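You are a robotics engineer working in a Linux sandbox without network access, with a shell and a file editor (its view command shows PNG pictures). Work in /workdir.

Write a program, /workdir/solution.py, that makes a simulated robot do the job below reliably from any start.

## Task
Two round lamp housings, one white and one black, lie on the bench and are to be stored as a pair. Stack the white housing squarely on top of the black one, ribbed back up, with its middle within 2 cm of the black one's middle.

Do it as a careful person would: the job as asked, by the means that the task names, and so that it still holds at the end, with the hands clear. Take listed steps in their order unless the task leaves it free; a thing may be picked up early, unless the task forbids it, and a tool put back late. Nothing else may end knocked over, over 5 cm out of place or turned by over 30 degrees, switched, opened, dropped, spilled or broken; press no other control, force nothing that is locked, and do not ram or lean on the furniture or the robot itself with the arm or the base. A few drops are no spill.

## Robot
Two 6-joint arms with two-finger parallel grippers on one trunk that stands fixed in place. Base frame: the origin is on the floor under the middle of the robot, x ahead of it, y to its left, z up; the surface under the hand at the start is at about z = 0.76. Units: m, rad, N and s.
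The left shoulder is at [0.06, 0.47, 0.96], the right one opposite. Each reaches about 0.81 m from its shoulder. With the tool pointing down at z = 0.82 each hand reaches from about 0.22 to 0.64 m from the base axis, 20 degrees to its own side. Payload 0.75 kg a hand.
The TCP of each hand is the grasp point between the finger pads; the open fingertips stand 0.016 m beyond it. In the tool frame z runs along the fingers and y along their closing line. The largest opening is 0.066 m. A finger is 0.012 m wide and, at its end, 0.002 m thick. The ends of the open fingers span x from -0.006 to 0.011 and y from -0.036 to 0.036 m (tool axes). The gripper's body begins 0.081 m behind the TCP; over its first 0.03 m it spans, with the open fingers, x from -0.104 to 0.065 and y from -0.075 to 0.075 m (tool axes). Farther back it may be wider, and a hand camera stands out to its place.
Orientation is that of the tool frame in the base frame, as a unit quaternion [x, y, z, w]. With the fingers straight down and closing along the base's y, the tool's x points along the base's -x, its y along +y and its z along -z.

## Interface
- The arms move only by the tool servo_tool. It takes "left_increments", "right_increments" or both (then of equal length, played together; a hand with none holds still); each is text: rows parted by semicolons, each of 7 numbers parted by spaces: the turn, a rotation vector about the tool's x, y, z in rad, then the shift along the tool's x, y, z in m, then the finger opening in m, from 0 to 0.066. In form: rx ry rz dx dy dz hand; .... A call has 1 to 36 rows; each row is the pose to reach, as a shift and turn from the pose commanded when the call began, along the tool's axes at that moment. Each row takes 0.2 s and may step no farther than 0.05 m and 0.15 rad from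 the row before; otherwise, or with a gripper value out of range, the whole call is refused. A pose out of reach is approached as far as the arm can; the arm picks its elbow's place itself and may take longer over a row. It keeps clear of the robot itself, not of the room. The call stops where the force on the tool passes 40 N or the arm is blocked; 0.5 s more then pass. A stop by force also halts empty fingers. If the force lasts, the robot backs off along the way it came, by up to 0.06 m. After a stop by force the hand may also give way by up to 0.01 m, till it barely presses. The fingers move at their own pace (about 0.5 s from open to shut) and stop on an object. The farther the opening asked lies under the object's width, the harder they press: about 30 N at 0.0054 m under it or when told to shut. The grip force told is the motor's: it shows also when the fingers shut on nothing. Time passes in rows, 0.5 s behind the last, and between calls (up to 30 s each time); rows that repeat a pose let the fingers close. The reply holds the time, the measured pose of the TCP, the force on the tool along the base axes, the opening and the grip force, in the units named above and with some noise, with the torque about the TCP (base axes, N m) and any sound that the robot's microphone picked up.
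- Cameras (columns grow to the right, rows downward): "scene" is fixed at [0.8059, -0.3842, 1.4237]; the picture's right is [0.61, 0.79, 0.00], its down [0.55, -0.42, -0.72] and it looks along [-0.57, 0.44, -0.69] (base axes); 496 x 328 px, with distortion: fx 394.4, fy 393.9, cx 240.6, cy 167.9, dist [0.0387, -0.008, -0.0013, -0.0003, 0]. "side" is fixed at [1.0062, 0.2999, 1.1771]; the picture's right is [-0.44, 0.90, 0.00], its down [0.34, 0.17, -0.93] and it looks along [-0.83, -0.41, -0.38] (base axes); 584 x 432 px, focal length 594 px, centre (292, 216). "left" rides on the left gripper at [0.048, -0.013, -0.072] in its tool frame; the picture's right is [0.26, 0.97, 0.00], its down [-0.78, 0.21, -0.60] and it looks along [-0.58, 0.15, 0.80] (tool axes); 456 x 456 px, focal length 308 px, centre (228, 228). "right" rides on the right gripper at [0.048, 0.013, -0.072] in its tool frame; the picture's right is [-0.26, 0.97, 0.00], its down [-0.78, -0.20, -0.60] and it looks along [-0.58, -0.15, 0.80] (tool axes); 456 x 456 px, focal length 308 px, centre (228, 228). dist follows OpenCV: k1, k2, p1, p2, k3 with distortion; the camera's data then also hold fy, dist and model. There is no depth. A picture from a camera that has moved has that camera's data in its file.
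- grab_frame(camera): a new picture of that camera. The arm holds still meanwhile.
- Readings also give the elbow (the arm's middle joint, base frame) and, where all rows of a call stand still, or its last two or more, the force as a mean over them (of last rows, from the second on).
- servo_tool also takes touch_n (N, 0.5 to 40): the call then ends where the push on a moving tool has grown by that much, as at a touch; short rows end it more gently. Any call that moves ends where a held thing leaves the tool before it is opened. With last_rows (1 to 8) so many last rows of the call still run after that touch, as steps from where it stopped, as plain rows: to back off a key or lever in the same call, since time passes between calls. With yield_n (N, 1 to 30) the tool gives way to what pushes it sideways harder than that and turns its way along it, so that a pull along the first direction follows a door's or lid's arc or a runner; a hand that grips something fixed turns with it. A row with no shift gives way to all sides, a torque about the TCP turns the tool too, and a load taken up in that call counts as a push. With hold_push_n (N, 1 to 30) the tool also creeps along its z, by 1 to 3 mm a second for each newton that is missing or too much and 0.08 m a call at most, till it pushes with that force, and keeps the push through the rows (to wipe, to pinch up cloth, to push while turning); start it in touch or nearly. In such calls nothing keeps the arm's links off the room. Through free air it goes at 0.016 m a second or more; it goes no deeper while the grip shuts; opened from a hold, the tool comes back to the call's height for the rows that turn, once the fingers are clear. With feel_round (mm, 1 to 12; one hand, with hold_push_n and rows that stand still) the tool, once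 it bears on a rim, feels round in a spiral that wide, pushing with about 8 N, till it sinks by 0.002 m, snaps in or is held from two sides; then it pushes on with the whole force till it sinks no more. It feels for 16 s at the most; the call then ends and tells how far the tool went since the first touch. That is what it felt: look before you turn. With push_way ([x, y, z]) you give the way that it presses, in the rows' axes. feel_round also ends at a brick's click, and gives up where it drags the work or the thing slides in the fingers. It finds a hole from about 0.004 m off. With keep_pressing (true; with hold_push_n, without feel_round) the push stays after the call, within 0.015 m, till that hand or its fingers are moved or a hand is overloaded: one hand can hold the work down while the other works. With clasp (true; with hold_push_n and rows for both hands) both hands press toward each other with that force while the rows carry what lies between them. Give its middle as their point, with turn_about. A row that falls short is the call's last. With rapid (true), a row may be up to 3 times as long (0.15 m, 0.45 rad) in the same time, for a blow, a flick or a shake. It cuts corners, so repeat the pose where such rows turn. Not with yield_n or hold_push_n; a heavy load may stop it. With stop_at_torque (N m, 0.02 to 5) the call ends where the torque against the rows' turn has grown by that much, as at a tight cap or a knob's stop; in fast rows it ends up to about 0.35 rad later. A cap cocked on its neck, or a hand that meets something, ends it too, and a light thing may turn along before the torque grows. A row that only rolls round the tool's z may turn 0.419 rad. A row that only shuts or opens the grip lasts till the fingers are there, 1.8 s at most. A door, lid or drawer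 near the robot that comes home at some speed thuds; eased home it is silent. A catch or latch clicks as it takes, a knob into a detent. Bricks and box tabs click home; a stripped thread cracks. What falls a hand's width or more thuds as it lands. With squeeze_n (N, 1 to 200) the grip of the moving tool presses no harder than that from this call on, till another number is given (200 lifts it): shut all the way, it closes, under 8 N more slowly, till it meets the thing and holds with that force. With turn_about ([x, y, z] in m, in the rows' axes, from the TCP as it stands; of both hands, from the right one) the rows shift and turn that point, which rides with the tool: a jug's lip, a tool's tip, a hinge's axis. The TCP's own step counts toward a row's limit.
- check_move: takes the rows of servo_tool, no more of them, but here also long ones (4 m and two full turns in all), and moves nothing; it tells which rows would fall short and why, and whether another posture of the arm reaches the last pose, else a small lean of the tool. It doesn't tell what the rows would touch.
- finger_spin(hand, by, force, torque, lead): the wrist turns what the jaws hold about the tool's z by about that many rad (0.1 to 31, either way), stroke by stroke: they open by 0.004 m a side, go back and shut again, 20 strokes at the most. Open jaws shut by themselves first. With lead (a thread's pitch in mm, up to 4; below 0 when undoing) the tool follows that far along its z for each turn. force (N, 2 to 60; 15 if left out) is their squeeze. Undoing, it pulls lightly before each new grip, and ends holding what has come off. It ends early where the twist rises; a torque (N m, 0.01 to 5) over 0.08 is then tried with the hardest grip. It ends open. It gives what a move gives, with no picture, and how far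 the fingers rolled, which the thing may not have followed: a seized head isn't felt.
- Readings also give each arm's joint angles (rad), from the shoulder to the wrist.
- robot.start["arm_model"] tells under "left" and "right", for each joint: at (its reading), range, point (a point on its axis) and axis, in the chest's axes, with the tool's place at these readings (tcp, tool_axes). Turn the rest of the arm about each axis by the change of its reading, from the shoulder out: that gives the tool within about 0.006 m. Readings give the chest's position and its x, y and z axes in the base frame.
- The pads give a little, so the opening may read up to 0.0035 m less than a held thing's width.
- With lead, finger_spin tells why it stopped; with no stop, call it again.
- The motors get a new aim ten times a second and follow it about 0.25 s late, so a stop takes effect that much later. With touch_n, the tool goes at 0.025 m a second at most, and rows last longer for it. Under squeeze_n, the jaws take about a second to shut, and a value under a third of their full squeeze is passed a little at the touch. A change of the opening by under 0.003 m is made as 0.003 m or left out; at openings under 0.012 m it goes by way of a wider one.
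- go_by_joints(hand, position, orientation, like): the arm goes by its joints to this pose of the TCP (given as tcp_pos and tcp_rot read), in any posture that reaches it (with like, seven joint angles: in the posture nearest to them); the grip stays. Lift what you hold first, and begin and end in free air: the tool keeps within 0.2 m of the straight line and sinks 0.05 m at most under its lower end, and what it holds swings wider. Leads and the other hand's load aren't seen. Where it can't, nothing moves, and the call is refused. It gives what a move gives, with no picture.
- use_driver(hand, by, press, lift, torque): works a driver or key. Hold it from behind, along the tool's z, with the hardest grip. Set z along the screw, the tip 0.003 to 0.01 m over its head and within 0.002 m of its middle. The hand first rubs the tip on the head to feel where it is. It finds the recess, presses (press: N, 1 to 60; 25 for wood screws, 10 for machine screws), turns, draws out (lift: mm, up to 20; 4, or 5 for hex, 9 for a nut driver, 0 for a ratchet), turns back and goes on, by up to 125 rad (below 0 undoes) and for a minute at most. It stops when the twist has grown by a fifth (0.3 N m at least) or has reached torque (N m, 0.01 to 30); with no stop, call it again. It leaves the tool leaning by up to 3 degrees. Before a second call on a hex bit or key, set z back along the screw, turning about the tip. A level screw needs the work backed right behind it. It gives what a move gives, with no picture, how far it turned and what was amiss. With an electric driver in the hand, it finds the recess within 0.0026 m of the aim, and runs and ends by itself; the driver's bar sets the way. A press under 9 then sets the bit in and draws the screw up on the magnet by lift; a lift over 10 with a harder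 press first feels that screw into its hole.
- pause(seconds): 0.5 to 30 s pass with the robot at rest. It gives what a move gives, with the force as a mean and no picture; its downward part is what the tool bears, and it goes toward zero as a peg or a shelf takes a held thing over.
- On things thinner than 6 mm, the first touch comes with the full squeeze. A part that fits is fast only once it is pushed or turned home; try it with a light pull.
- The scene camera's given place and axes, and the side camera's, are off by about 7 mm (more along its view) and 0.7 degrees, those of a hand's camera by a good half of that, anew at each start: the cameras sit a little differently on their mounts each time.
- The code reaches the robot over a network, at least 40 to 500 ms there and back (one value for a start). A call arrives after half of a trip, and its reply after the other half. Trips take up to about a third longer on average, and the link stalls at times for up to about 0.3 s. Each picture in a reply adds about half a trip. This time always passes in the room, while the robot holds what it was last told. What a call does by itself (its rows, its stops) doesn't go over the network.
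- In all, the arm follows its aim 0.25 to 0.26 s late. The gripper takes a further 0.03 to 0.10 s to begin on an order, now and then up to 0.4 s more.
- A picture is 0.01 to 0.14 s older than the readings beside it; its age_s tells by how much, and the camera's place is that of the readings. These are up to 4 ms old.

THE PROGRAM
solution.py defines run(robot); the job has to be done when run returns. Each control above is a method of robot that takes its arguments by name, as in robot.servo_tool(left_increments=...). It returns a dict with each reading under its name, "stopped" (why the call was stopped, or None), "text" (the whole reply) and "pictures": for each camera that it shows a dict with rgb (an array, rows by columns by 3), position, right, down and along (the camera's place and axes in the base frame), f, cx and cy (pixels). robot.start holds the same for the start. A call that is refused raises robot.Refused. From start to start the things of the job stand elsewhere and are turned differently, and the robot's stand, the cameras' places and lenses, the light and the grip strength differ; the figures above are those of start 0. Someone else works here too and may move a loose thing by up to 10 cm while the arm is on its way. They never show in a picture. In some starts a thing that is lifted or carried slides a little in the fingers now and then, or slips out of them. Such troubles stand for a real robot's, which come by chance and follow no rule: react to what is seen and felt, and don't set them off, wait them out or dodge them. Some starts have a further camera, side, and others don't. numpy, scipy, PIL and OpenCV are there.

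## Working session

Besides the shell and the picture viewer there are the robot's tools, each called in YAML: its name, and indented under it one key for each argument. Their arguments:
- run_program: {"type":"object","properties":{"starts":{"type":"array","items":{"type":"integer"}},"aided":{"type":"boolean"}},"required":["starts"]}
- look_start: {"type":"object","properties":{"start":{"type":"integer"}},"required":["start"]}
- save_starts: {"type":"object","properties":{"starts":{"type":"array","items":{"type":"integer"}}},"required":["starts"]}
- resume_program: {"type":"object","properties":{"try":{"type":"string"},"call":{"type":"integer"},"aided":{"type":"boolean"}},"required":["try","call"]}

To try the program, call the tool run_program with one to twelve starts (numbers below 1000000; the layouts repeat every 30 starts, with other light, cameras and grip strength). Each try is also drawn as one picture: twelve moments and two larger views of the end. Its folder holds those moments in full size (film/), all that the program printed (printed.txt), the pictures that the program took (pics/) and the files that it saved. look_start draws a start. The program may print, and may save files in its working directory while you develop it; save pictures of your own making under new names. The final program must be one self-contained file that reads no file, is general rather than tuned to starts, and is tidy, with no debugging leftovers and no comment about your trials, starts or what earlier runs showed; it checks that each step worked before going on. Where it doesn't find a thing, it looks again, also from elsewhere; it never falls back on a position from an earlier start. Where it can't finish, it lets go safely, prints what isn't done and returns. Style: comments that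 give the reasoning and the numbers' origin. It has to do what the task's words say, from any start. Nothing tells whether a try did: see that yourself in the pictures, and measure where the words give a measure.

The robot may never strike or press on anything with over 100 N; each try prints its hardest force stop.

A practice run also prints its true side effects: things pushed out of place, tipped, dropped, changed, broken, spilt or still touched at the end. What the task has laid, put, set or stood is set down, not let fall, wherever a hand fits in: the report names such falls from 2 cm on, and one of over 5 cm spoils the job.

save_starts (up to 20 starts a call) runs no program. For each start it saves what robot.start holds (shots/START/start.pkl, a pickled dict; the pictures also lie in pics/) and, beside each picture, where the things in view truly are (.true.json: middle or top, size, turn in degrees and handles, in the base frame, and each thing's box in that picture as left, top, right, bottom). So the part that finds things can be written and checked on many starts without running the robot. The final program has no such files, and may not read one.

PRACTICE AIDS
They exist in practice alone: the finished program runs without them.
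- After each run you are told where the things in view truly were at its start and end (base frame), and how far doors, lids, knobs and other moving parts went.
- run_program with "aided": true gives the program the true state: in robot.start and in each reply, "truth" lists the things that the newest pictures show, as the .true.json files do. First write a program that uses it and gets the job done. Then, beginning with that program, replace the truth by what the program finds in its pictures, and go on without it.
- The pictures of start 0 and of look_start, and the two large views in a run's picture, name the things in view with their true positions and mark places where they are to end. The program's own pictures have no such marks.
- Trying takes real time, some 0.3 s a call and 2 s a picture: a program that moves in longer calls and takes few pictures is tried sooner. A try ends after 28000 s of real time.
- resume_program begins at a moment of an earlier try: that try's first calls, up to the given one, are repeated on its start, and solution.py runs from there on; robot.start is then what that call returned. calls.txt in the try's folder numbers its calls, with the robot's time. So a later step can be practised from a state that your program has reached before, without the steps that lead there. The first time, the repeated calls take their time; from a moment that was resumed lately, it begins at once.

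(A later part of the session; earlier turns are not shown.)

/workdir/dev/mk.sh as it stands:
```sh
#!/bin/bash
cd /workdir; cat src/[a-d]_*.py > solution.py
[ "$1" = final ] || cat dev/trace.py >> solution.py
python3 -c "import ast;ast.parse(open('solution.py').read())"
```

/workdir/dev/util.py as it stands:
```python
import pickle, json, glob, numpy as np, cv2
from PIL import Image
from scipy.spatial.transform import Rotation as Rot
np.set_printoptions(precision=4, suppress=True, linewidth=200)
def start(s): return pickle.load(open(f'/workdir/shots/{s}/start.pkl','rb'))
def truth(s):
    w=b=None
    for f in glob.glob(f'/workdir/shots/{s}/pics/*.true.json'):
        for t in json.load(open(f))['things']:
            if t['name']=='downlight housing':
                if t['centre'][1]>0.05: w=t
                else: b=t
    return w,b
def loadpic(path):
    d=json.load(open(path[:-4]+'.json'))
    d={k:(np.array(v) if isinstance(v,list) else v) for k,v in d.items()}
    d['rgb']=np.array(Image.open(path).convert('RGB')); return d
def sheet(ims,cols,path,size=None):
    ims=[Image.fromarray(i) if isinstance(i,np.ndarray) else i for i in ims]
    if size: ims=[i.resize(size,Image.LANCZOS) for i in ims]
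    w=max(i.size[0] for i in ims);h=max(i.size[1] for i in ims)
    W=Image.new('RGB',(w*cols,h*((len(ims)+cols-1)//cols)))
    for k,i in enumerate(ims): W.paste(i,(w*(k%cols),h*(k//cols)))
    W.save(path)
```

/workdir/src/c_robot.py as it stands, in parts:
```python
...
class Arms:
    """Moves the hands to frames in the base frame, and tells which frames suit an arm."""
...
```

View /workdir/runs/007_start17/film.png

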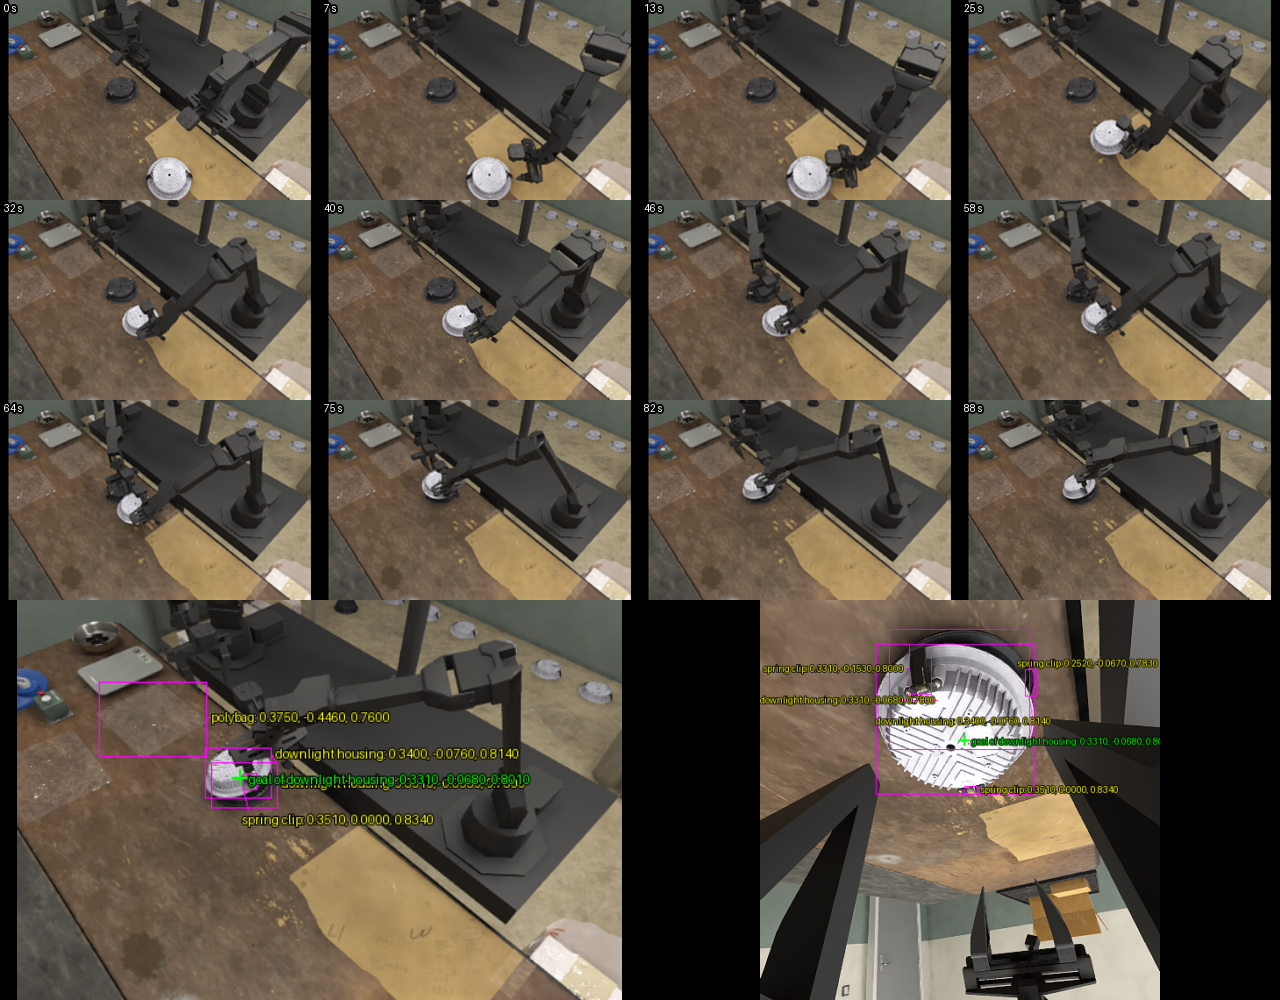

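```bash
cd /workdir/dev; python3 -c "
from util import *
ims=[]
for s in (17,4,1):
    D='/workdir/runs/007_start%d/pics/'%s
    for c in ('left','right'):
        ims.append(loadpic(sorted(glob.glob(D+'*_%s.png'%c))[-1])['rgb'][20:340,40:420])
    p=loadpic(sorted(glob.glob(D+'*_side.png'))[-1])
    X=np.array({17:[.335,-.07,.8],4:[.421,-.157,.8],1:[.34,-.114,.8]}[s])-p['position']; z=X@p['along']; u=int(p['cx']+p['f']*(X@p['right'])/z); v=int(p['cy']+p['f']*(X@p['down'])/z)
    ims.append(cv2.resize(p['rgb'][v-64:v+64,u-76:u+76],(380,320),interpolation=cv2.INTER_CUBIC))
sheet(ims,3,'tmp.png',(494,416))
"
```

```text
(no output)
```

View /workdir/dev/tmp.png

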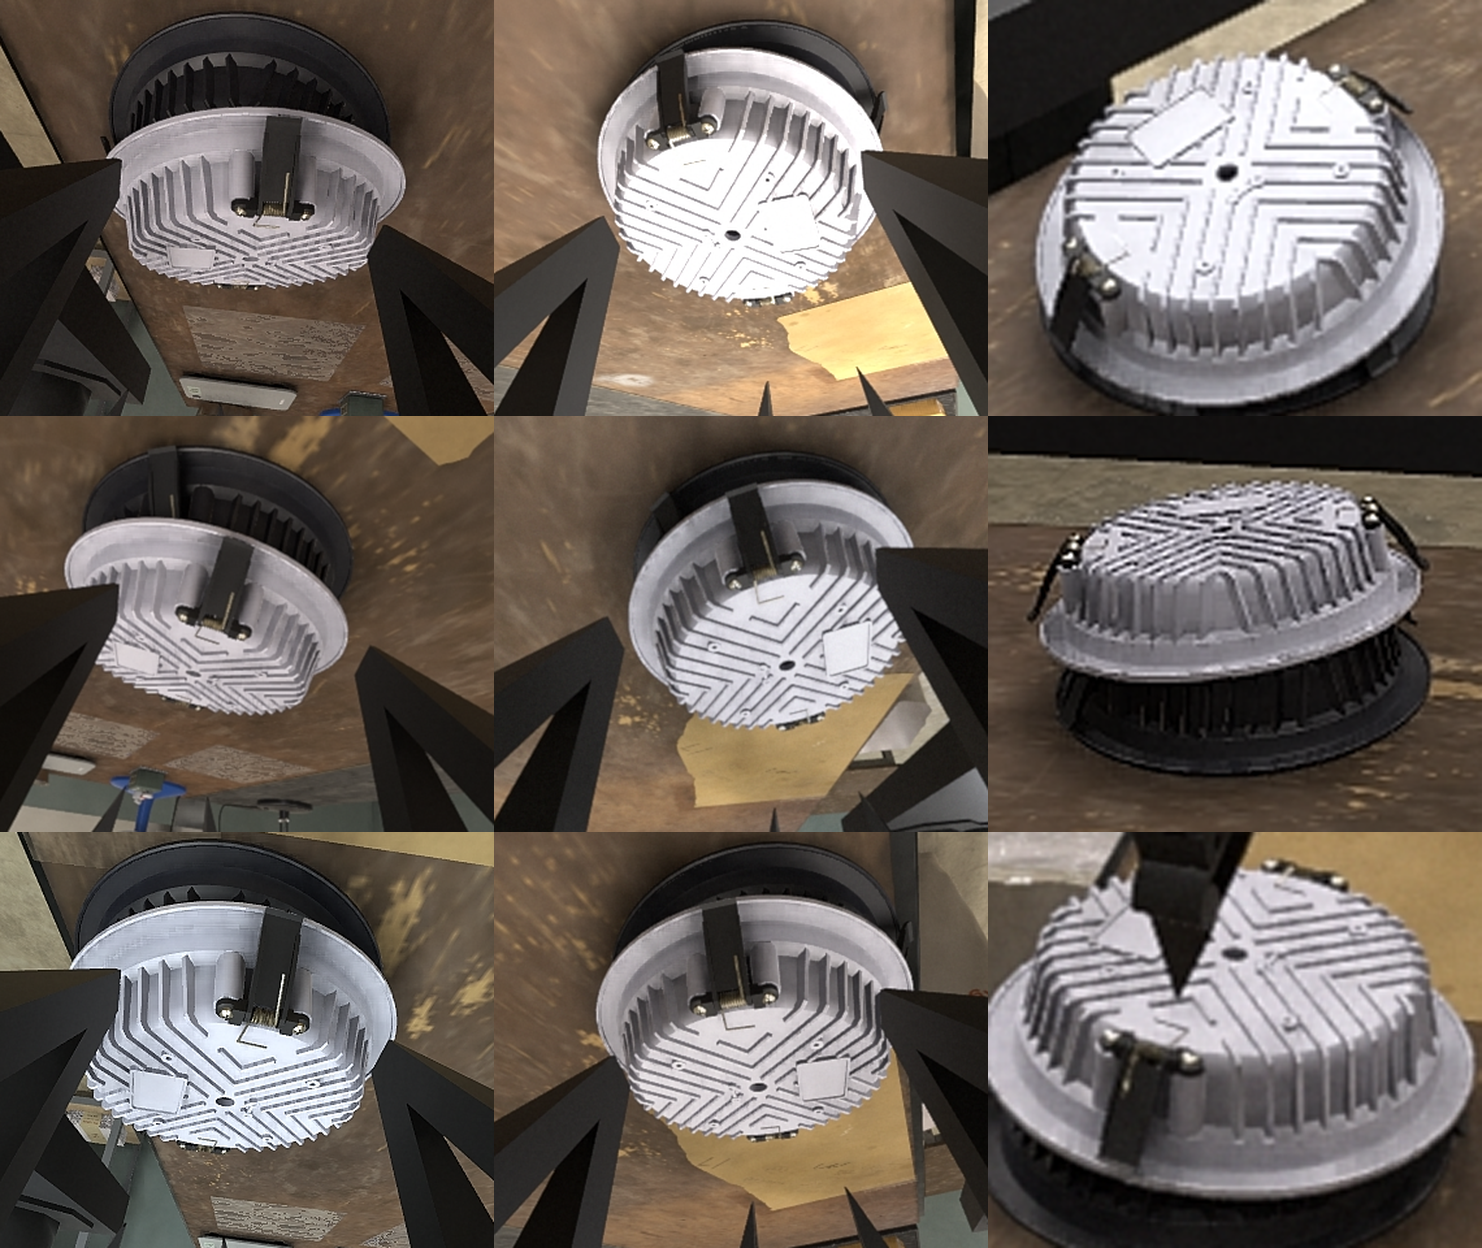

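```bash
cd /workdir; for s in 1 2 4 6 17 28; do echo "== $s"; grep -v '^  ' runs/007_start$s/printed.txt; done; grep -n "^  \.\|miss" runs/007_start1/printed.txt | cut -c1-200 | head -70
cat >> dev/trace.py <<'EOF'
import pickle
_LOG=[]
_play2=Arms.play
def play(self,changes,shares):
    try: _play2(self,changes,shares)
    finally:
        _LOG.append((changes,{k:v for k,v in self.state.items() if k!='pictures'}))
        pickle.dump(({k:v for k,v in self.robot.start.items() if k!='pictures'},_LOG),open('log.pkl','wb'))
Arms.play=play
EOF
dev/mk.sh
```

```text
== 1
Fetching the white housing with the left hand.
Stacking with both hands.
Looking again, as the fingers have missed the clip.
Stacking with both hands.
Done: the white housing lies on the black one, 7 mm off its middle.
== 2
Fetching the white housing with the left hand.
Stacking with both hands.
Done: the white housing lies on the black one, 8 mm off its middle.
== 4
Fetching the white housing with the left hand.
Stacking with both hands.
Looking again, as the fingers have missed the clip.
Stacking with both hands.
Done: the white housing lies on the black one, 4 mm off its middle.
== 6
Fetching the white housing with the left hand.
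Stacking with both hands.
Done: the white housing lies on the black one, 3 mm off its middle.
== 17
Fetching the white housing with the left hand.
Stacking with both hands.
Done: the white housing lies on the black one, 7 mm off its middle.
== 28
Fetching the white housing with the left hand.
Stacking with both hands.
Done: the white housing lies on the black one, 0 mm off its middle.
16:  .5 t=5.5 l [0.44   0.2323 0.883 ] w0.0659 g0 F[ 0 -2  8] | r [ 0.3248 -0.211   0.9084] w0.0659 g0 F[6 6 3] [0.518, 0.172, 0.781] y140.0 t1 [0.352, -0.109, 0.78] y3.0 t0  
17:  miss {'left': array([-0.4,  2.3, -6.5]), 'right': array([-0.1, -2.4, -2.2])}
20:  .7 t=7.2 l [0.4486 0.2303 0.8321] w0.0659 g0 F[-12   6   4] | r [ 0.3241 -0.2136  0.9056] w0.0659 g0 F[6 5 3] [0.518, 0.172, 0.781] y140.0 t1 [0.352, -0.109, 0.78] y3.0 t0  
21:  miss {'left': array([ 3.8, -2.1,  4. ]), 'right': array([0.6, 0.2, 0.6])}
24:  .9 t=9.4 l [0.4605 0.2245 0.7962] w0.0659 g0 F[-11   6   5] [0.518, 0.172, 0.781] y140.0 t1 [0.352, -0.109, 0.78] y3.0 t0  
25:  .10 t=10.5 l [0.4604 0.2222 0.7963] w0.0659 g0 F[-4  4  5] [0.518, 0.172, 0.781] y140.0 t1 [0.352, -0.109, 0.78] y3.0 t0  
26:  .11 t=11.6 l [0.4607 0.222  0.7959] w0.0659 g0 F[2 0 4] [0.518, 0.172, 0.781] y140.0 t1 [0.352, -0.109, 0.78] y3.0 t0  
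27:  .12 t=12.8 l [0.4578 0.2235 0.7933] w0.0659 g0 F[ 4 -1  4] [0.518, 0.172, 0.781] y140.0 t1 [0.352, -0.109, 0.78] y3.0 t0  
28:  .13 t=14.7 l [0.4558 0.2246 0.7926] w0.0127 g25 F[-5  4  4] [0.518, 0.171, 0.781] y141.0 t1 [0.352, -0.109, 0.78] y3.0 t0  
29:  .14 t=16.2 l [0.4532 0.2256 0.7924] w0.0127 g25 F[14 -8 -5] [0.515, 0.171, 0.782] y141.0 t1 [0.352, -0.109, 0.78] y3.0 t0  
30:  .15 t=17.8 l [0.4506 0.2272 0.797 ] w0.0127 g25 F[ 14  -8 -10] [0.512, 0.173, 0.788] y141.0 t1 [0.352, -0.109, 0.78] y3.0 t0  
31:  .16 t=19.1 l [0.4521 0.2263 0.802 ] w0.0127 g25 F[  2  -3 -12] [0.514, 0.172, 0.793] y141.0 t2 [0.352, -0.109, 0.78] y3.0 t0  
33:  .18 t=21.4 l [0.4596 0.2194 0.8159] w0.0127 g25 F[-7  2 -4] [0.508, 0.153, 0.807] y128.0 t3 [0.352, -0.109, 0.78] y3.0 t0  
34:  .19 t=22.6 l [0.4592 0.2195 0.8126] w0.0127 g25 F[-11   6   3] [0.507, 0.153, 0.804] y128.0 t2 [0.352, -0.109, 0.78] y3.0 t0  
35:  .20 t=23.7 l [0.4588 0.2217 0.8054] w0.0127 g25 F[-11   6   2] [0.507, 0.155, 0.796] y128.0 t1 [0.352, -0.109, 0.78] y3.0 t0  
36:  .21 t=25.6 l [0.4632 0.2116 0.8038] w0.0127 g25 F[-14   6   2] [0.495, 0.136, 0.793] y115.0 t1 [0.352, -0.109, 0.78] y3.0 t0  
37:  .22 t=27.5 l [0.4708 0.2006 0.8043] w0.0127 g25 F[-15   7   1] [0.486, 0.12, 0.792] y102.0 t1 [0.352, -0.109, 0.78] y3.0 t0  
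38:  .23 t=29.5 l [0.4796 0.1855 0.8044] w0.0127 g25 F[-16   8   2] [0.476, 0.104, 0.791] y89.0 t1 [0.352, -0.109, 0.78] y3.0 t0  
39:  .24 t=31.4 l [0.4865 0.1627 0.8039] w0.0127 g25 F[-18   9   1] [0.466, 0.084, 0.79] y77.0 t2 [0.352, -0.109, 0.78] y3.0 t0  
40:  .25 t=33.0 l [0.4863 0.161  0.795 ] w0.0127 g25 F[-14  11   6] [0.465, 0.082, 0.782] y76.0 t1 [0.352, -0.109, 0.78] y3.0 t0  
41:  .26 t=34.1 l [0.4869 0.1597 0.7943] w0.0127 g26 F[-10   8  10] [0.466, 0.081, 0.781] y76.0 t0 [0.352, -0.109, 0.78] y3.0 t0  
42:  .27 t=35.2 l [0.4872 0.1593 0.7942] w0.0127 g25 F[-3  3 12] [0.467, 0.08, 0.781] y76.0 t0 [0.352, -0.109, 0.78] y3.0 t0  
43:  miss {'left': array([-1.3,  2.1, -3.6])}
44:  .28 t=37.1 l [0.486  0.1602 0.7866] w0.0659 g0 F[-8  4  3] | r [ 0.3237 -0.2152  0.9047] w0.0659 g0 F[2 1 0] [0.467, 0.08, 0.781] y76.0 t0 [0.352, -0.109, 0.78] y3.0 t0  
45:  .29 t=39.9 l [0.4952 0.1907 0.8811] w0.0659 g0 F[  1  -2 -10] [0.467, 0.08, 0.781] y76.0 t0 [0.352, -0.109, 0.78] y3.0 t0  
46:  .30 t=41.2 l [0.4985 0.1896 0.907 ] w0.0659 g0 F[ 7 -4 -6] [0.467, 0.08, 0.781] y76.0 t0 [0.352, -0.109, 0.78] y3.0 t0  
59:  .35 t=45.7 l [0.4903 0.1711 0.8803] w0.0659 g0 F[ 20 -10  -3] | r [ 0.4393 -0.0305  0.8789] w0.0659 g0 F[-15 -15  -1] [0.467, 0.08, 0.781] y76.0 t0 [0.352, -0.109, 0.78] y3.0 t0  
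60:  miss {'left': array([-1.3,  0.9, -4.1]), 'right': array([-0.3,  2.4, -2.7])}
65:  .38 t=47.8 l [0.4953 0.1645 0.8606] w0.0659 g0 F[ 4 -2  4] | r [ 0.4441 -0.0008  0.8347] w0.0659 g0 F[-12 -16   3] [0.467, 0.08, 0.781] y76.0 t0 [0.352, -0.109, 0.78] y3.0 t0  
66:  .39 t=48.9 l [0.4912 0.1667 0.839 ] w0.0659 g0 F[-9  4  3] | r [0.4468 0.0011 0.8361] w0.0659 g0 F[-1 -2  4] [0.467, 0.08, 0.781] y76.0 t0 [0.352, -0.109, 0.78] y3.0 t0  
71:  .42 t=51.6 l [0.491  0.1602 0.7997] w0.0659 g0 F[0 1 6] | r [0.4454 0.008  0.7964] w0.0659 g0 F[-8 -9  4] [0.467, 0.08, 0.781] y76.0 t0 [0.352, -0.109, 0.78] y3.0 t0  
72:  .43 t=52.7 l [0.4893 0.1585 0.7972] w0.0659 g0 F[ 5 -2  4] | r [0.4446 0.0079 0.7936] w0.0659 g0 F[-11 -14   4] [0.467, 0.08, 0.781] y76.0 t0 [0.352, -0.109, 0.78] y3.0 t0  
73:  .44 t=54.6 l [0.4893 0.1593 0.795 ] w0.0246 g25 F[ 4 -1  4] | r [0.4443 0.0082 0.7932] w0.0127 g25 F[-12 -14   4] [0.464, 0.081, 0.781] y79.0 t0 [0.352, -0.109, 0.78] y3.0 t0  
74:Looking again, as the fingers have missed the clip.
75:  .45 t=56.5 l [0.4889 0.16   0.7946] w0.0659 g0 F[-10   5   2] | r [0.4444 0.0084 0.7933] w0.0656 g0 F[-12 -13   4] [0.463, 0.082, 0.781] y79.0 t0 [0.352, -0.109, 0.78] y3.0 t0  
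76:  .46 t=59.2 l [0.4952 0.2178 0.8859] w0.0659 g0 F[ 2 -2 -9] | r [ 0.4251 -0.0409  0.8866] w0.0656 g0 F[13 14 -5] [0.463, 0.082, 0.781] y79.0 t0 [0.352, -0.109, 0.78] y3.0 t0  
77:  .47 t=60.6 l [0.5003 0.2187 0.9065] w0.0659 g0 F[ 2 -1 -9] | r [ 0.4242 -0.044   0.9061] w0.0656 g0 F[15 16 -2] [0.463, 0.082, 0.781] y79.0 t0 [0.352, -0.109, 0.78] y3.0 t0  
90:  .52 t=63.9 l [0.492  0.1765 0.9009] w0.0659 g0 F[1 0 5] | r [ 0.4476 -0.0273  0.8961] w0.0656 g0 F[-15 -15  -1] [0.463, 0.082, 0.781] y79.0 t0 [0.352, -0.109, 0.78] y3.0 t0  
91:  .53 t=65.0 l [0.4868 0.1757 0.8751] w0.0659 g0 F[-1  1  4] | r [ 0.4475 -0.0263  0.8768] w0.0656 g0 F[-16 -16   0] [0.463, 0.082, 0.781] y79.0 t0 [0.352, -0.109, 0.78] y3.0 t0  
96:  .56 t=67.2 l [0.4823 0.1678 0.8408] w0.0659 g0 F[ 2 -1  6] | r [ 0.4461 -0.0026  0.834 ] w0.0656 g0 F[-13 -16   3] [0.463, 0.082, 0.781] y79.0 t0 [0.352, -0.109, 0.78] y3.0 t0  
101:  .59 t=69.9 l [0.4833 0.1653 0.7971] w0.0659 g0 F[-2  2  6] | r [0.447  0.0095 0.7948] w0.0656 g0 F[-9 -9  5] [0.463, 0.082, 0.781] y79.0 t0 [0.352, -0.109, 0.78] y3.0 t0  
102:  .60 t=71.0 l [0.4824 0.1641 0.797 ] w0.0659 g0 F[-9  6  5] | r [0.4478 0.0109 0.7951] w0.0656 g0 F[5 5 4] [0.463, 0.082, 0.781] y79.0 t0 [0.352, -0.109, 0.78] y3.0 t0  
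103:  .61 t=72.1 l [0.4823 0.1639 0.7966] w0.0659 g0 F[-11   6   3] | r [0.447  0.0091 0.7936] w0.0656 g0 F[4 5 2] [0.463, 0.082, 0.781] y79.0 t0 [0.352, -0.109, 0.78] y3.0 t0  
104:  .62 t=73.2 l [0.4835 0.1632 0.7974] w0.0659 g0 F[-10   6   3] | r [0.447  0.0077 0.7922] w0.0656 g0 F[5 6 2] [0.463, 0.082, 0.781] y79.0 t0 [0.352, -0.109, 0.78] y3.0 t0  
105:  .63 t=75.2 l [0.4847 0.1628 0.7976] w0.0127 g25 F[-9  4  2] | r [0.4453 0.0058 0.7899] w0.0127 g26 F[-6 -6  0] [0.465, 0.081, 0.781] y79.0 t0 [0.352, -0.109, 0.78] y3.0 t0  
106:  .64 t=76.9 l [0.4766 0.161  0.802 ] w0.0127 g25 F[  0  -3 -11] | r [0.438  0.0041 0.7934] w0.0127 g25 F[  2   4 -10] [0.458, 0.08, 0.785] y80.0 t2 [0.352, -0.109, 0.78] y3.0 t0  
107:  .65 t=78.4 l [0.483  0.1623 0.8224] w0.0127 g25 F[  0  -3 -10] | r [0.4448 0.0054 0.8149] w0.0127 g25 F[ 3  6 -9] [0.464, 0.081, 0.806] y80.0 t0 [0.352, -0.109, 0.78] y3.0 t0  
108:  .66 t=80.1 l [0.4843 0.1625 0.85  ] w0.0127 g25 F[  0  -5 -10] | r [0.4454 0.0058 0.8417] w0.0127 g24 F[  1   3 -10] [0.466, 0.081, 0.833] y79.0 t1 [0.352, -0.109, 0.78] y3.0 t0  
109:  .67 t=81.8 l [0.4686 0.1308 0.8527] w0.0127 g25 F[ 17 -12  -6] | r [ 0.4281 -0.0263  0.8449] w0.0127 g26 F[18 19 -6] [0.449, 0.049, 0.836] y78.0 t1 [0.352, -0.109, 0.78] y3.0 t0  
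110:  miss {'left': array([-3.3, -1. , -3.1]), 'right': array([-2.2, -0.9, -3. ])}
111:  .68 t=83.5 l [0.4467 0.0981 0.8529] w0.0127 g25 F[-4  1 -6] | r [ 0.4062 -0.0593  0.8447] w0.0127 g25 F[14 14 -7] [0.427, 0.017, 0.836] y78.0 t1 [0.352, -0.109, 0.78] y3.0 t0  
112:  .69 t=85.2 l [0.4298 0.065  0.8622] w0.0127 g25 F[-15  11  -1] | r [ 0.3886 -0.093   0.8467] w0.0127 g25 F[13 13 -4] [0.41, -0.016, 0.841] y78.0 t3 [0.352, -0.109, 0.78] y3.0 t0  
113:  .70 t=86.5 l [0.4295 0.0637 0.8547] w0.0127 g25 F[-6  6  4] | r [ 0.3884 -0.0946  0.8452] w0.0127 g24 F[10  8 -2] [0.41, -0.018, 0.837] y78.0 t1 [0.352, -0.109, 0.78] y3.0 t0  
114:  miss {'left': array([-3.1,  0.1, -5.1]), 'right': array([-1.4,  1.4, -3.3])}
115:  .71 t=88.3 l [0.4068 0.0319 0.8472] w0.0127 g25 F[-13  14   1] | r [ 0.3662 -0.1267  0.8366] w0.0127 g25 F[13 11 -7] [0.387, -0.049, 0.828] y78.0 t0 [0.352, -0.109, 0.78] y3.0 t0  
116:  miss {'left': array([ 0.2, -1.1,  2.4]), 'right': array([1.4, 0.5, 5.3])}
117:  .72 t=90.0 l [ 0.3889 -0.0008  0.8499] w0.0127 g25 F[-11  15   2] | r [ 0.3481 -0.1603  0.8406] w0.0127 g25 F[13  9 -9] [0.369, -0.082, 0.832] y78.0 t1 [0.352, -0.109, 0.78] y3.0 t0  
118:  .73 t=91.7 l [ 0.3713 -0.0331  0.849 ] w0.0127 g25 F[-13  22   2] | r [ 0.3292 -0.1935  0.8412] w0.0127 g25 F[13  7 -9] [0.351, -0.114, 0.832] y77.0 t2 [0.352, -0.109, 0.78] y3.0 t0  
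122:  .76 t=93.7 l [ 0.3709 -0.0316  0.847 ] w0.0127 g25 F[ 7 -1  4] | r [ 0.3289 -0.1918  0.8422] w0.0127 g25 F[ 1 -6 -8] [0.351, -0.113, 0.831] y77.0 t2 [0.352, -0.109, 0.78] y3.0 t0  
123:  .77 t=94.9 l [ 0.3705 -0.0297  0.8448] w0.0127 g25 F[ 8 -2  2] | r [ 0.3311 -0.1894  0.8444] w0.0127 g25 F[ -6 -14  -6] [0.352, -0.11, 0.832] y78.0 t4 [0.352, -0.109, 0.78] y3.0 t0  
124:  .78 t=96.1 l [ 0.3703 -0.0284  0.8438] w0.0127 g25 F[10 -4  0] | r [ 0.3315 -0.1874  0.8457] w0.0127 g25 F[ -9 -16  -2] [0.352, -0.108, 0.832] y78.0 t4 [0.352, -0.109, 0.78] y3.0 t0  
125:  miss {'left': array([-0.5, -2.5,  5.8]), 'right': array([-1.1, -0.5, -3.8])}
129:  .81 t=98.6 l [ 0.3747 -0.026   0.8414] w0.0127 g25 F[6 8 3] | r [ 0.3342 -0.1845  0.8344] w0.0127 g25 F[ -1 -10   8] [0.355, -0.106, 0.825] y77.0 t1 [0.352, -0.109, 0.78] y3.0 t0  
130:  .82 t=100.0 l [ 0.3741 -0.0282  0.8374] w0.0127 g25 F[ 2 16  6] | r [ 0.3319 -0.1863  0.8284] w0.0127 g25 F[  2 -10   9] [0.354, -0.108, 0.82] y77.0 t1 [0.352, -0.109, 0.78] y3.0 t0  
131:  .83 t=101.3 l [ 0.3731 -0.0299  0.8367] w0.0127 g25 F[-6 27  5] | r [ 0.3307 -0.1877  0.8272] w0.0127 g25 F[-1 -9  8] [0.353, -0.109, 0.819] y77.0 t0 [0.352, -0.109, 0.78] y3.0 t0  
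132:  miss {'left': array([-3.3, -1. , -2.1]), 'right': array([-0.3, -0.2, -0.3])}
133:  .84 t=103.2 l [ 0.3553 -0.0433  0.8381] w0.0659 g1 F[-7 14  3] | r [ 0.3259 -0.1838  0.8265] w0.0659 g0 F[-1 -4  3] [0.343, -0.115, 0.815] y78.0 t4 [0.336, -0.113, 0.78] y3.0 t0  
134:  .85 t=105.4 l [ 0.3592 -0.0096  0.8873] w0.0659 g0 F[ 13 -16  -5] | r [ 0.3151 -0.2167  0.8977] w0.0659 g0 F[10  8 -6] [0.343, -0.115, 0.815] y78.0 t4 [0.336, -0.113, 0.78] y3.0 t0  
135:  miss {'left': array([ 3.4,  3.5, 18.6]), 'right': array([ 0.3, -3.4,  8.5])}
145:  .90 t=109.6 l [0.3682 0.0332 0.964 ] w0.0659 g0 F[ 4 -5 -7] | r [ 0.3045 -0.25    0.9639] w0.0659 g0 F[  1   2 -11] [0.343, -0.115, 0.815] y78.0 t4 [0.336, -0.113, 0.78] y3.0 t0  
```

run_program:
  starts: [1,17,12]
  aided: true

```text
start 1: the program ran to its end; ended at 184 s after 177 calls; force stops 0; side effects: none; picture: runs/008_start1/film.png
truly, at the start (base frame, m): downlight housing middle [0.518, 0.172, 0.781], turned 140.0 degrees; downlight housing middle [0.352, -0.109, 0.78], turned 3.0 degrees; spring clip middle [0.273, -0.113, 0.783], turned to -0.0 degrees (shut 0.0, open 145.0); spring clip middle [0.458, 0.223, 0.785], turned to -0.0 degrees (shut 0.0, open 145.0); spring clip middle [0.431, -0.105, 0.783], turned to -0.0 degrees (shut 0.0, open 145.0); spring clip middle [0.579, 0.121, 0.783], turned to -0.0 degrees (shut 0.0, open 145.0)
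truly, at the end (base frame, m): downlight housing middle [0.309, -0.107, 0.806], turned 81.0 degrees; downlight housing middle [0.34, -0.112, 0.78], turned 4.0 degrees; spring clip middle [0.296, -0.186, 0.809], turned to -0.0 degrees (shut 0.0, open 145.0); spring clip middle [0.32, -0.029, 0.809], turned to -0.0 degrees (shut 0.0, open 145.0); spring clip middle [0.419, -0.106, 0.783], turned to -0.0 degrees (shut 0.0, open 145.0)
truly, parts that move: spring clip turns from 0 (shut) to 145 (open) degrees: -0 at the start, -0 to -0 on the way, -0 at the end; spring clip turns from 0 (shut) to 145 (open) degrees: -0 at the start, -0 to -0 on the way, -0 at the end; spring clip turns from 0 (shut) to 145 (open) degrees: -0 at the start, -0 to -0 on the way, -0 at the end; spring clip turns from 0 (shut) to 145 (open) degrees: -0 at the start, -0 to -0 on the way, -0 at the end; spring clip turns from 0 (shut) to 145 (open) degrees: 0 at the start, 0 to 0 on the way, 0 at the end; spring clip turns from 0 (shut) to 145 (open) degrees: -0 at the start, -0 to -0 on the way, -0 at the end; spring clip turns from 0 (shut) to 145 (open) degrees: -0 at the start, -0 to -0 on the way, -0 at the end; spring clip turns from 0 (shut) to 145 (open) degrees: -0 at the start, -0 to -0 on the way, -0 at the end
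66 white [ 0.3266 -0.1081  0.7972] lean [ -5.2 -19.8] yaw -3 
  find left#166 black None 0.28
  find right#167 white [ 0.3102 -0.1154  0.7811] lean [ -5.4 -22.1] yaw 6 
  find right#167 black None 0.37
  find scene#168 white [ 0.3115 -0.1118  0.7949] lean [ -2.6 -19.9] yaw 0 
  find scene#168 black [ 0.3403 -0.1166  0.7821] lean [2.6 3.2] yaw 0 
  find side#169 white [ 0.3112 -0.11    0.7921] lean [ -2.  -19.2] yaw 0 
  find side#169 black [ 0.3358 -0.1169  0.77  ] lean [2.6 0.7] yaw 0 
  look_round (True, '[ 0.3102 -0.1154  0.7941] lean [ -5.4 -22.1] yaw -13', array([ 0.3403, -0.1166]), inf)
  plan_stacking (np.float64(0.96), '[ 0.3102 -0.1154  0.7941] lean [ -5.4 -22.1] yaw 167', array([30., 25.]))
  plan_stacking (np.float64(0.99), '[0.3207 0.1075 0.76  ] lean [-0.  0.] yaw 75', array([25., 25.]))
Stacking with both hands.
  .170 t=177.0 l [ 0.2768 -0.0087  0.8994] w0.0656 g0 F[0 1 4] | r [ 0.285  -0.1867  0.9099] w0.0659 g0 F[-11  -8  -1] [0.309, -0.107, 0.806] y81.0 t21 [0.34, -0.112, 0.78] y4.0 t0  
  .171 t=178.0 l [ 0.2759 -0.0072  0.8973] w0.0656 g0 F[-2  4  2] | r [ 0.2917 -0.1805  0.913 ] w0.0659 g0 F[-10  -7  -1] [0.309, -0.107, 0.806] y81.0 t21 [0.34, -0.112, 0.78] y4.0 t0  
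  .172 t=179.0 l [ 0.2752 -0.0074  0.8965] w0.0656 g0 F[-2  6  4] | r [ 0.2983 -0.1766  0.9151] w0.0659 g0 F[-10  -6  -1] [0.309, -0.107, 0.806] y81.0 t21 [0.34, -0.112, 0.78] y4.0 t0  
  miss {'left': array([-103.2,  -75.9,  -37.5]), 'right': array([59.5, 51.1, 26.5])}
Looking again, as an arm does not reach the white housing.
  find left#173 white [ 0.3255 -0.1046  0.7929] lean [ -5.  -20.1] yaw -4 
  find left#173 black None 0.33
  find right#174 white [ 0.332  -0.1224  0.7874] lean [19.9  0.7] yaw 0 
  find right#174 black None 0.19
  find scene#175 white [ 0.3116 -0.1118  0.7952] lean [ -2.5 -19.8] yaw 0 
  find scene#175 black [ 0.3392 -0.1164  0.7802] lean [2.  3.4] yaw 0 
  find side#176 white [ 0.3112 -0.1101  0.7922] lean [ -2.  -19.1] yaw 0 
  find side#176 black [ 0.3359 -0.117   0.7695] lean [2.2 0.3] yaw 0 
  look_round (True, '[ 0.332  -0.1224  0.7899] lean [19.9  0.7] yaw 0', array([ 0.3392, -0.1164]), inf)
  .177 t=183.8 l [0.2427 0.0705 0.9506] w0.0656 g0 F[  5 -13  -3] | r [ 0.2928 -0.2051  0.9552] w0.0659 g0 F[ -1   2 -11] [0.309, -0.107, 0.806] y81.0 t21 [0.34, -0.112, 0.78] y4.0 t0  
  miss {'left': array([ 1.2,  2.5, 12.1]), 'right': array([-0.1, -1.4, 10.1])}
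Not done: the white housing is not seen to lie on the black one within 2 cm of its middle.

start 17: the program ran to its end; ended at 133 s after 115 calls; force stops 0; side effects: none; picture: runs/008_start17/film.png
truly, at the start (base frame, m): downlight housing middle [0.468, 0.422, 0.781], turned 140.0 degrees; downlight housing middle [0.331, -0.067, 0.78], turned 179.0 degrees; spring clip middle [0.252, -0.066, 0.783], turned to -0.0 degrees (shut 0.0, open 145.0); spring clip middle [0.41, -0.068, 0.783], turned to -0.0 degrees (shut 0.0, open 145.0); spring clip middle [0.408, 0.473, 0.785], turned to -0.0 degrees (shut 0.0, open 145.0); spring clip middle [0.529, 0.371, 0.783], turned to -0.0 degrees (shut 0.0, open 145.0)
truly, at the end (base frame, m): downlight housing middle [0.311, -0.071, 0.819], turned 79.0 degrees; downlight housing middle [0.312, -0.068, 0.78], turned 179.0 degrees; spring clip middle [0.326, 0.007, 0.822], turned to -0.0 degrees (shut 0.0, open 145.0); spring clip middle [0.297, -0.148, 0.822], turned to -0.0 degrees (shut 0.0, open 145.0); spring clip middle [0.391, -0.07, 0.783], turned to -0.0 degrees (shut 0.0, open 145.0); spring clip middle [0.233, -0.067, 0.783], turned to -0.0 degrees (shut 0.0, open 145.0); polybag middle [0.375, -0.446, 0.76]
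truly, parts that move: spring clip turns from 0 (shut) to 145 (open) degrees: -0 at the start, -0 to -0 on the way, -0 at the end; spring clip turns from 0 (shut) to 145 (open) degrees: -0 at the start, -0 to -0 on the way, -0 at the end; spring clip turns from 0 (shut) to 145 (open) degrees: -0 at the start, -0 to -0 on the way, -0 at the end; spring clip turns from 0 (shut) to 145 (open) degrees: -0 at the start, -0 to -0 on the way, -0 at the end; spring clip turns from 0 (shut) to 145 (open) degrees: -0 at the start, -0 to -0 on the way, -0 at the end; spring clip turns from 0 (shut) to 145 (open) degrees: -0 at the start, -0 to -0 on the way, -0 at the end; spring clip turns from 0 (shut) to 145 (open) degrees: -0 at the start, -0 to -0 on the way, -0 at the end; spring clip turns from 0 (shut) to 145 (open) degrees: -0 at the start, -0 to -0 on the way, -0 at the end
find right#102 black [ 0.3077 -0.0683  0.7539] lean [-0.4 -0.6] yaw 0 
  black_below [-0.0064 -0.004 ]
  .103 t=120.0 l [0.3244 0.0113 0.862 ] w0.0129 g22 F[ 13 -20  -6] | r [ 0.2928 -0.1528  0.8536] w0.0127 g21 F[11 12 -6] [0.311, -0.07, 0.85] y80.0 t2 [0.312, -0.068, 0.78] y179.0 t0  
  find left#104 black [ 0.3114 -0.0705  0.7621] lean [-1.1  1.6] yaw -0 
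  find right#105 black [ 0.3075 -0.068   0.754 ] lean [-0.4 -0.7] yaw 0 
  black_below [ 0.0003 -0.0002]
  .106 t=122.5 l [0.3283 0.0106 0.8614] w0.0129 g21 F[ 4 -5  2] | r [ 0.2955 -0.1526  0.8509] w0.0127 g21 F[2 1 8] [0.315, -0.07, 0.848] y80.0 t3 [0.312, -0.068, 0.78] y179.0 t0  
  .107 t=124.0 l [0.3252 0.0097 0.8534] w0.0127 g21 F[-1  2  2] | r [ 0.2923 -0.1539  0.8367] w0.0127 g21 F[-3 -3  4] [0.312, -0.071, 0.836] y80.0 t5 [0.312, -0.068, 0.78] y179.0 t0  
  .108 t=125.3 l [0.3241 0.0101 0.8479] w0.0127 g21 F[-6  7  3] | r [ 0.2911 -0.1539  0.8361] w0.0127 g21 F[-3 -4  2] [0.31, -0.071, 0.833] y80.0 t3 [0.312, -0.068, 0.78] y179.0 t0  
  .109 t=127.2 l [0.3243 0.0105 0.8475] w0.0659 g0 F[-6  6  2] | r [ 0.2911 -0.154   0.836 ] w0.0659 g0 F[-4 -4  2] [0.311, -0.071, 0.819] y79.0 t0 [0.312, -0.068, 0.78] y179.0 t0  
  .110 t=129.3 l [0.3269 0.0358 0.8871] w0.0659 g0 F[ 12 -16  -5] | r [ 0.2859 -0.1837  0.8973] w0.0659 g0 F[ 8  8 -7] [0.311, -0.071, 0.819] y79.0 t0 [0.312, -0.068, 0.78] y179.0 t0  
  miss {'left': array([ 2.2,  0.4, 19.1]), 'right': array([-0.5, -0.7,  9. ])}
  find left#111 white [ 0.3124 -0.0725  0.8006] lean [-0.5  1.2] yaw -0 
  find left#111 black [ 0.3122 -0.0702  0.7628] lean [-1.9  1.4] yaw -0 
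  find right#112 white [ 0.3075 -0.0727  0.792 ] lean [-2.1 -0.5] yaw 0 
  find right#112 black [ 0.3087 -0.0713  0.7535] lean [-0.2 -0.6] yaw 0 
  find scene#113 white [ 0.2798 -0.1175  0.7636] lean [-3.8  1.2] yaw -0 
  find scene#113 black [ 0.3074 -0.0769  0.7639] lean [-0.3 -9.2] yaw 0 
  find side#114 white [ 0.3182 -0.0756  0.8047] lean [0.2 0.3] yaw 0 
  find side#114 black [ 0.3178 -0.0717  0.7638] lean [0.7 0.4] yaw 0 
  look_round (True, '[ 0.3124 -0.0725  0.799 ] lean [-0.  0.] yaw 82', array([ 0.3122, -0.0702]), np.float64(0.0022778732403856347))
  .115 t=133.4 l [0.3336 0.0706 0.9632] w0.0659 g0 F[ 0 -1 -8] | r [ 0.2779 -0.2147  0.9626] w0.0659 g0 F[  1   2 -11] [0.311, -0.071, 0.819] y79.0 t0 [0.312, -0.068, 0.78] y179.0 t0  
  miss {'left': array([ 1.7, -2.5,  3.1]), 'right': array([3.5, 2.5, 3.7])}
Done: the white housing lies on the black one, 2 mm off its middle.

start 12: the program ran to its end; ended at 89 s after 62 calls; force stops 0; side effects: none; picture: runs/008_start12/film.png
truly, at the start (base frame, m): downlight housing middle [0.518, 0.172, 0.781], turned 140.0 degrees; downlight housing middle [0.451, -0.13, 0.78], turned -77.0 degrees; spring clip middle [0.433, -0.053, 0.783], turned to -0.0 degrees (shut 0.0, open 145.0); spring clip middle [0.469, -0.207, 0.783], turned to -0.0 degrees (shut 0.0, open 145.0)
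truly, at the end (base frame, m): downlight housing middle [0.445, -0.13, 0.819], turned 89.0 degrees; downlight housing middle [0.451, -0.13, 0.78], turned -77.0 degrees; spring clip middle [0.442, -0.209, 0.822], turned to -0.0 degrees (shut 0.0, open 145.0); spring clip middle [0.446, -0.05, 0.822], turned to -0.0 degrees (shut 0.0, open 145.0); spring clip middle [0.469, -0.207, 0.783], turned to -0.0 degrees (shut 0.0, open 145.0); spring clip middle [0.433, -0.053, 0.783], turned to -0.0 degrees (shut 0.0, open 145.0)
truly, parts that move: spring clip turns from 0 (shut) to 145 (open) degrees: -0 at the start, -0 to -0 on the way, -0 at the end; spring clip turns from 0 (shut) to 145 (open) degrees: -0 at the start, -0 to -0 on the way, -0 at the end; spring clip turns from 0 (shut) to 145 (open) degrees: -0 at the start, -0 to -0 on the way, -0 at the end; spring clip turns from 0 (shut) to 145 (open) degrees: -0 at the start, -0 to -0 on the way, -0 at the end; spring clip turns from 0 (shut) to 145 (open) degrees: 0.2 at the start, 0.2 to 0.2 on the way, 0.2 at the end; spring clip turns from 0 (shut) to 145 (open) degrees: -0 at the start, -0 to -0 on the way, -0 at the end; spring clip turns from 0 (shut) to 145 (open) degrees: -0 at the start, -0 to -0 on the way, -0 at the end; spring clip turns from 0 (shut) to 145 (open) degrees: -0 at the start, -0 to -0 on the way, -0 at the end
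3, 0.78] y-77.0 t0  
  .49 t=71.9 l [ 0.4476 -0.0448  0.8453] w0.0126 g31 F[-19  18   1] | r [ 0.4403 -0.2111  0.8432] w0.0126 g31 F[12 10 -9] [0.446, -0.128, 0.832] y88.0 t1 [0.451, -0.13, 0.78] y-77.0 t0  
  find left#50 black [ 0.4523 -0.1332  0.7632] lean [-1.5  1.1] yaw -0 
  find right#51 black [ 0.4451 -0.1273  0.7582] lean [0.8 2.9] yaw 0 
  black_below [ 0.0034 -0.0015]
  .52 t=74.8 l [ 0.4486 -0.046   0.8354] w0.0126 g31 F[-4  3  5] | r [ 0.443  -0.213   0.8417] w0.0127 g31 F[1 3 5] [0.448, -0.13, 0.826] y89.0 t4 [0.451, -0.13, 0.78] y-77.0 t0  
  .53 t=76.6 l [ 0.4478 -0.0463  0.8342] w0.0126 g31 F[ 6 -8  6] | r [ 0.4419 -0.2134  0.8304] w0.0127 g31 F[1 2 7] [0.447, -0.13, 0.819] y89.0 t0 [0.451, -0.13, 0.78] y-77.0 t0  
  .54 t=77.8 l [ 0.4482 -0.0466  0.8335] w0.0126 g31 F[ 2 -6  7] | r [ 0.4421 -0.2135  0.8303] w0.0127 g32 F[-3  0 10] [0.447, -0.13, 0.819] y89.0 t0 [0.451, -0.13, 0.78] y-77.0 t0  
  miss {'left': array([-0.9,  2.4, -2.6]), 'right': array([-2.2, -0.1, -4.2])}
  .55 t=80.2 l [ 0.4482 -0.0466  0.8336] w0.0659 g0 F[0 0 0] | r [ 0.4406 -0.2168  0.823 ] w0.0659 g0 F[-9 -3  3] [0.445, -0.13, 0.819] y89.0 t7 [0.451, -0.13, 0.78] y-77.0 t0  
  .56 t=82.7 l [0.4464 0.0113 0.8731] w0.0659 g0 F[ 19 -17  -5] | r [ 0.438  -0.2619  0.8893] w0.0659 g0 F[  0   1 -10] [0.445, -0.13, 0.819] y89.0 t7 [0.451, -0.13, 0.78] y-77.0 t0  
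  .57 t=84.3 l [0.4467 0.0077 0.9049] w0.0659 g0 F[ 18 -16  -2] | r [ 0.4415 -0.2612  0.9057] w0.0659 g0 F[ 2  0 -9] [0.445, -0.13, 0.819] y89.0 t7 [0.451, -0.13, 0.78] y-77.0 t0  
  find left#58 white [ 0.4499 -0.1318  0.8026] lean [-1.3 -5.7] yaw 0 
  find left#58 black [ 0.4534 -0.1333  0.7641] lean [-2.2  1. ] yaw -0 
  find right#59 white [ 0.44   -0.1291  0.796 ] lean [-1.3 -3.8] yaw 0 
  find right#59 black [ 0.4421 -0.1293  0.7576] lean [1.2 3.2] yaw 0 
  find scene#60 white [ 0.4605 -0.1234  0.7911] lean [-0.4 -7.2] yaw 0 
  find scene#60 black [ 0.4724 -0.1159  0.7686] lean [0.6 0.1] yaw 0 
  find side#61 white [ 0.438  -0.1309  0.8076] lean [-1.2 -6.1] yaw 0 
  find side#61 black [ 0.4382 -0.1379  0.7653] lean [-1.1  0.5] yaw -0 
  look_round (True, '[ 0.4499 -0.1318  0.799 ] lean [-0.  0.] yaw -89', array([ 0.4534, -0.1333]), np.float64(0.0037404791626862335))
  .62 t=88.8 l [0.4479 0.0505 0.9679] w0.0659 g0 F[ 16 -14  -2] | r [ 0.4415 -0.2915  0.9666] w0.0659 g0 F[ 1  2 -9] [0.445, -0.13, 0.819] y89.0 t7 [0.451, -0.13, 0.78] y-77.0 t0  
Done: the white housing lies on the black one, 4 mm off its middle.
```

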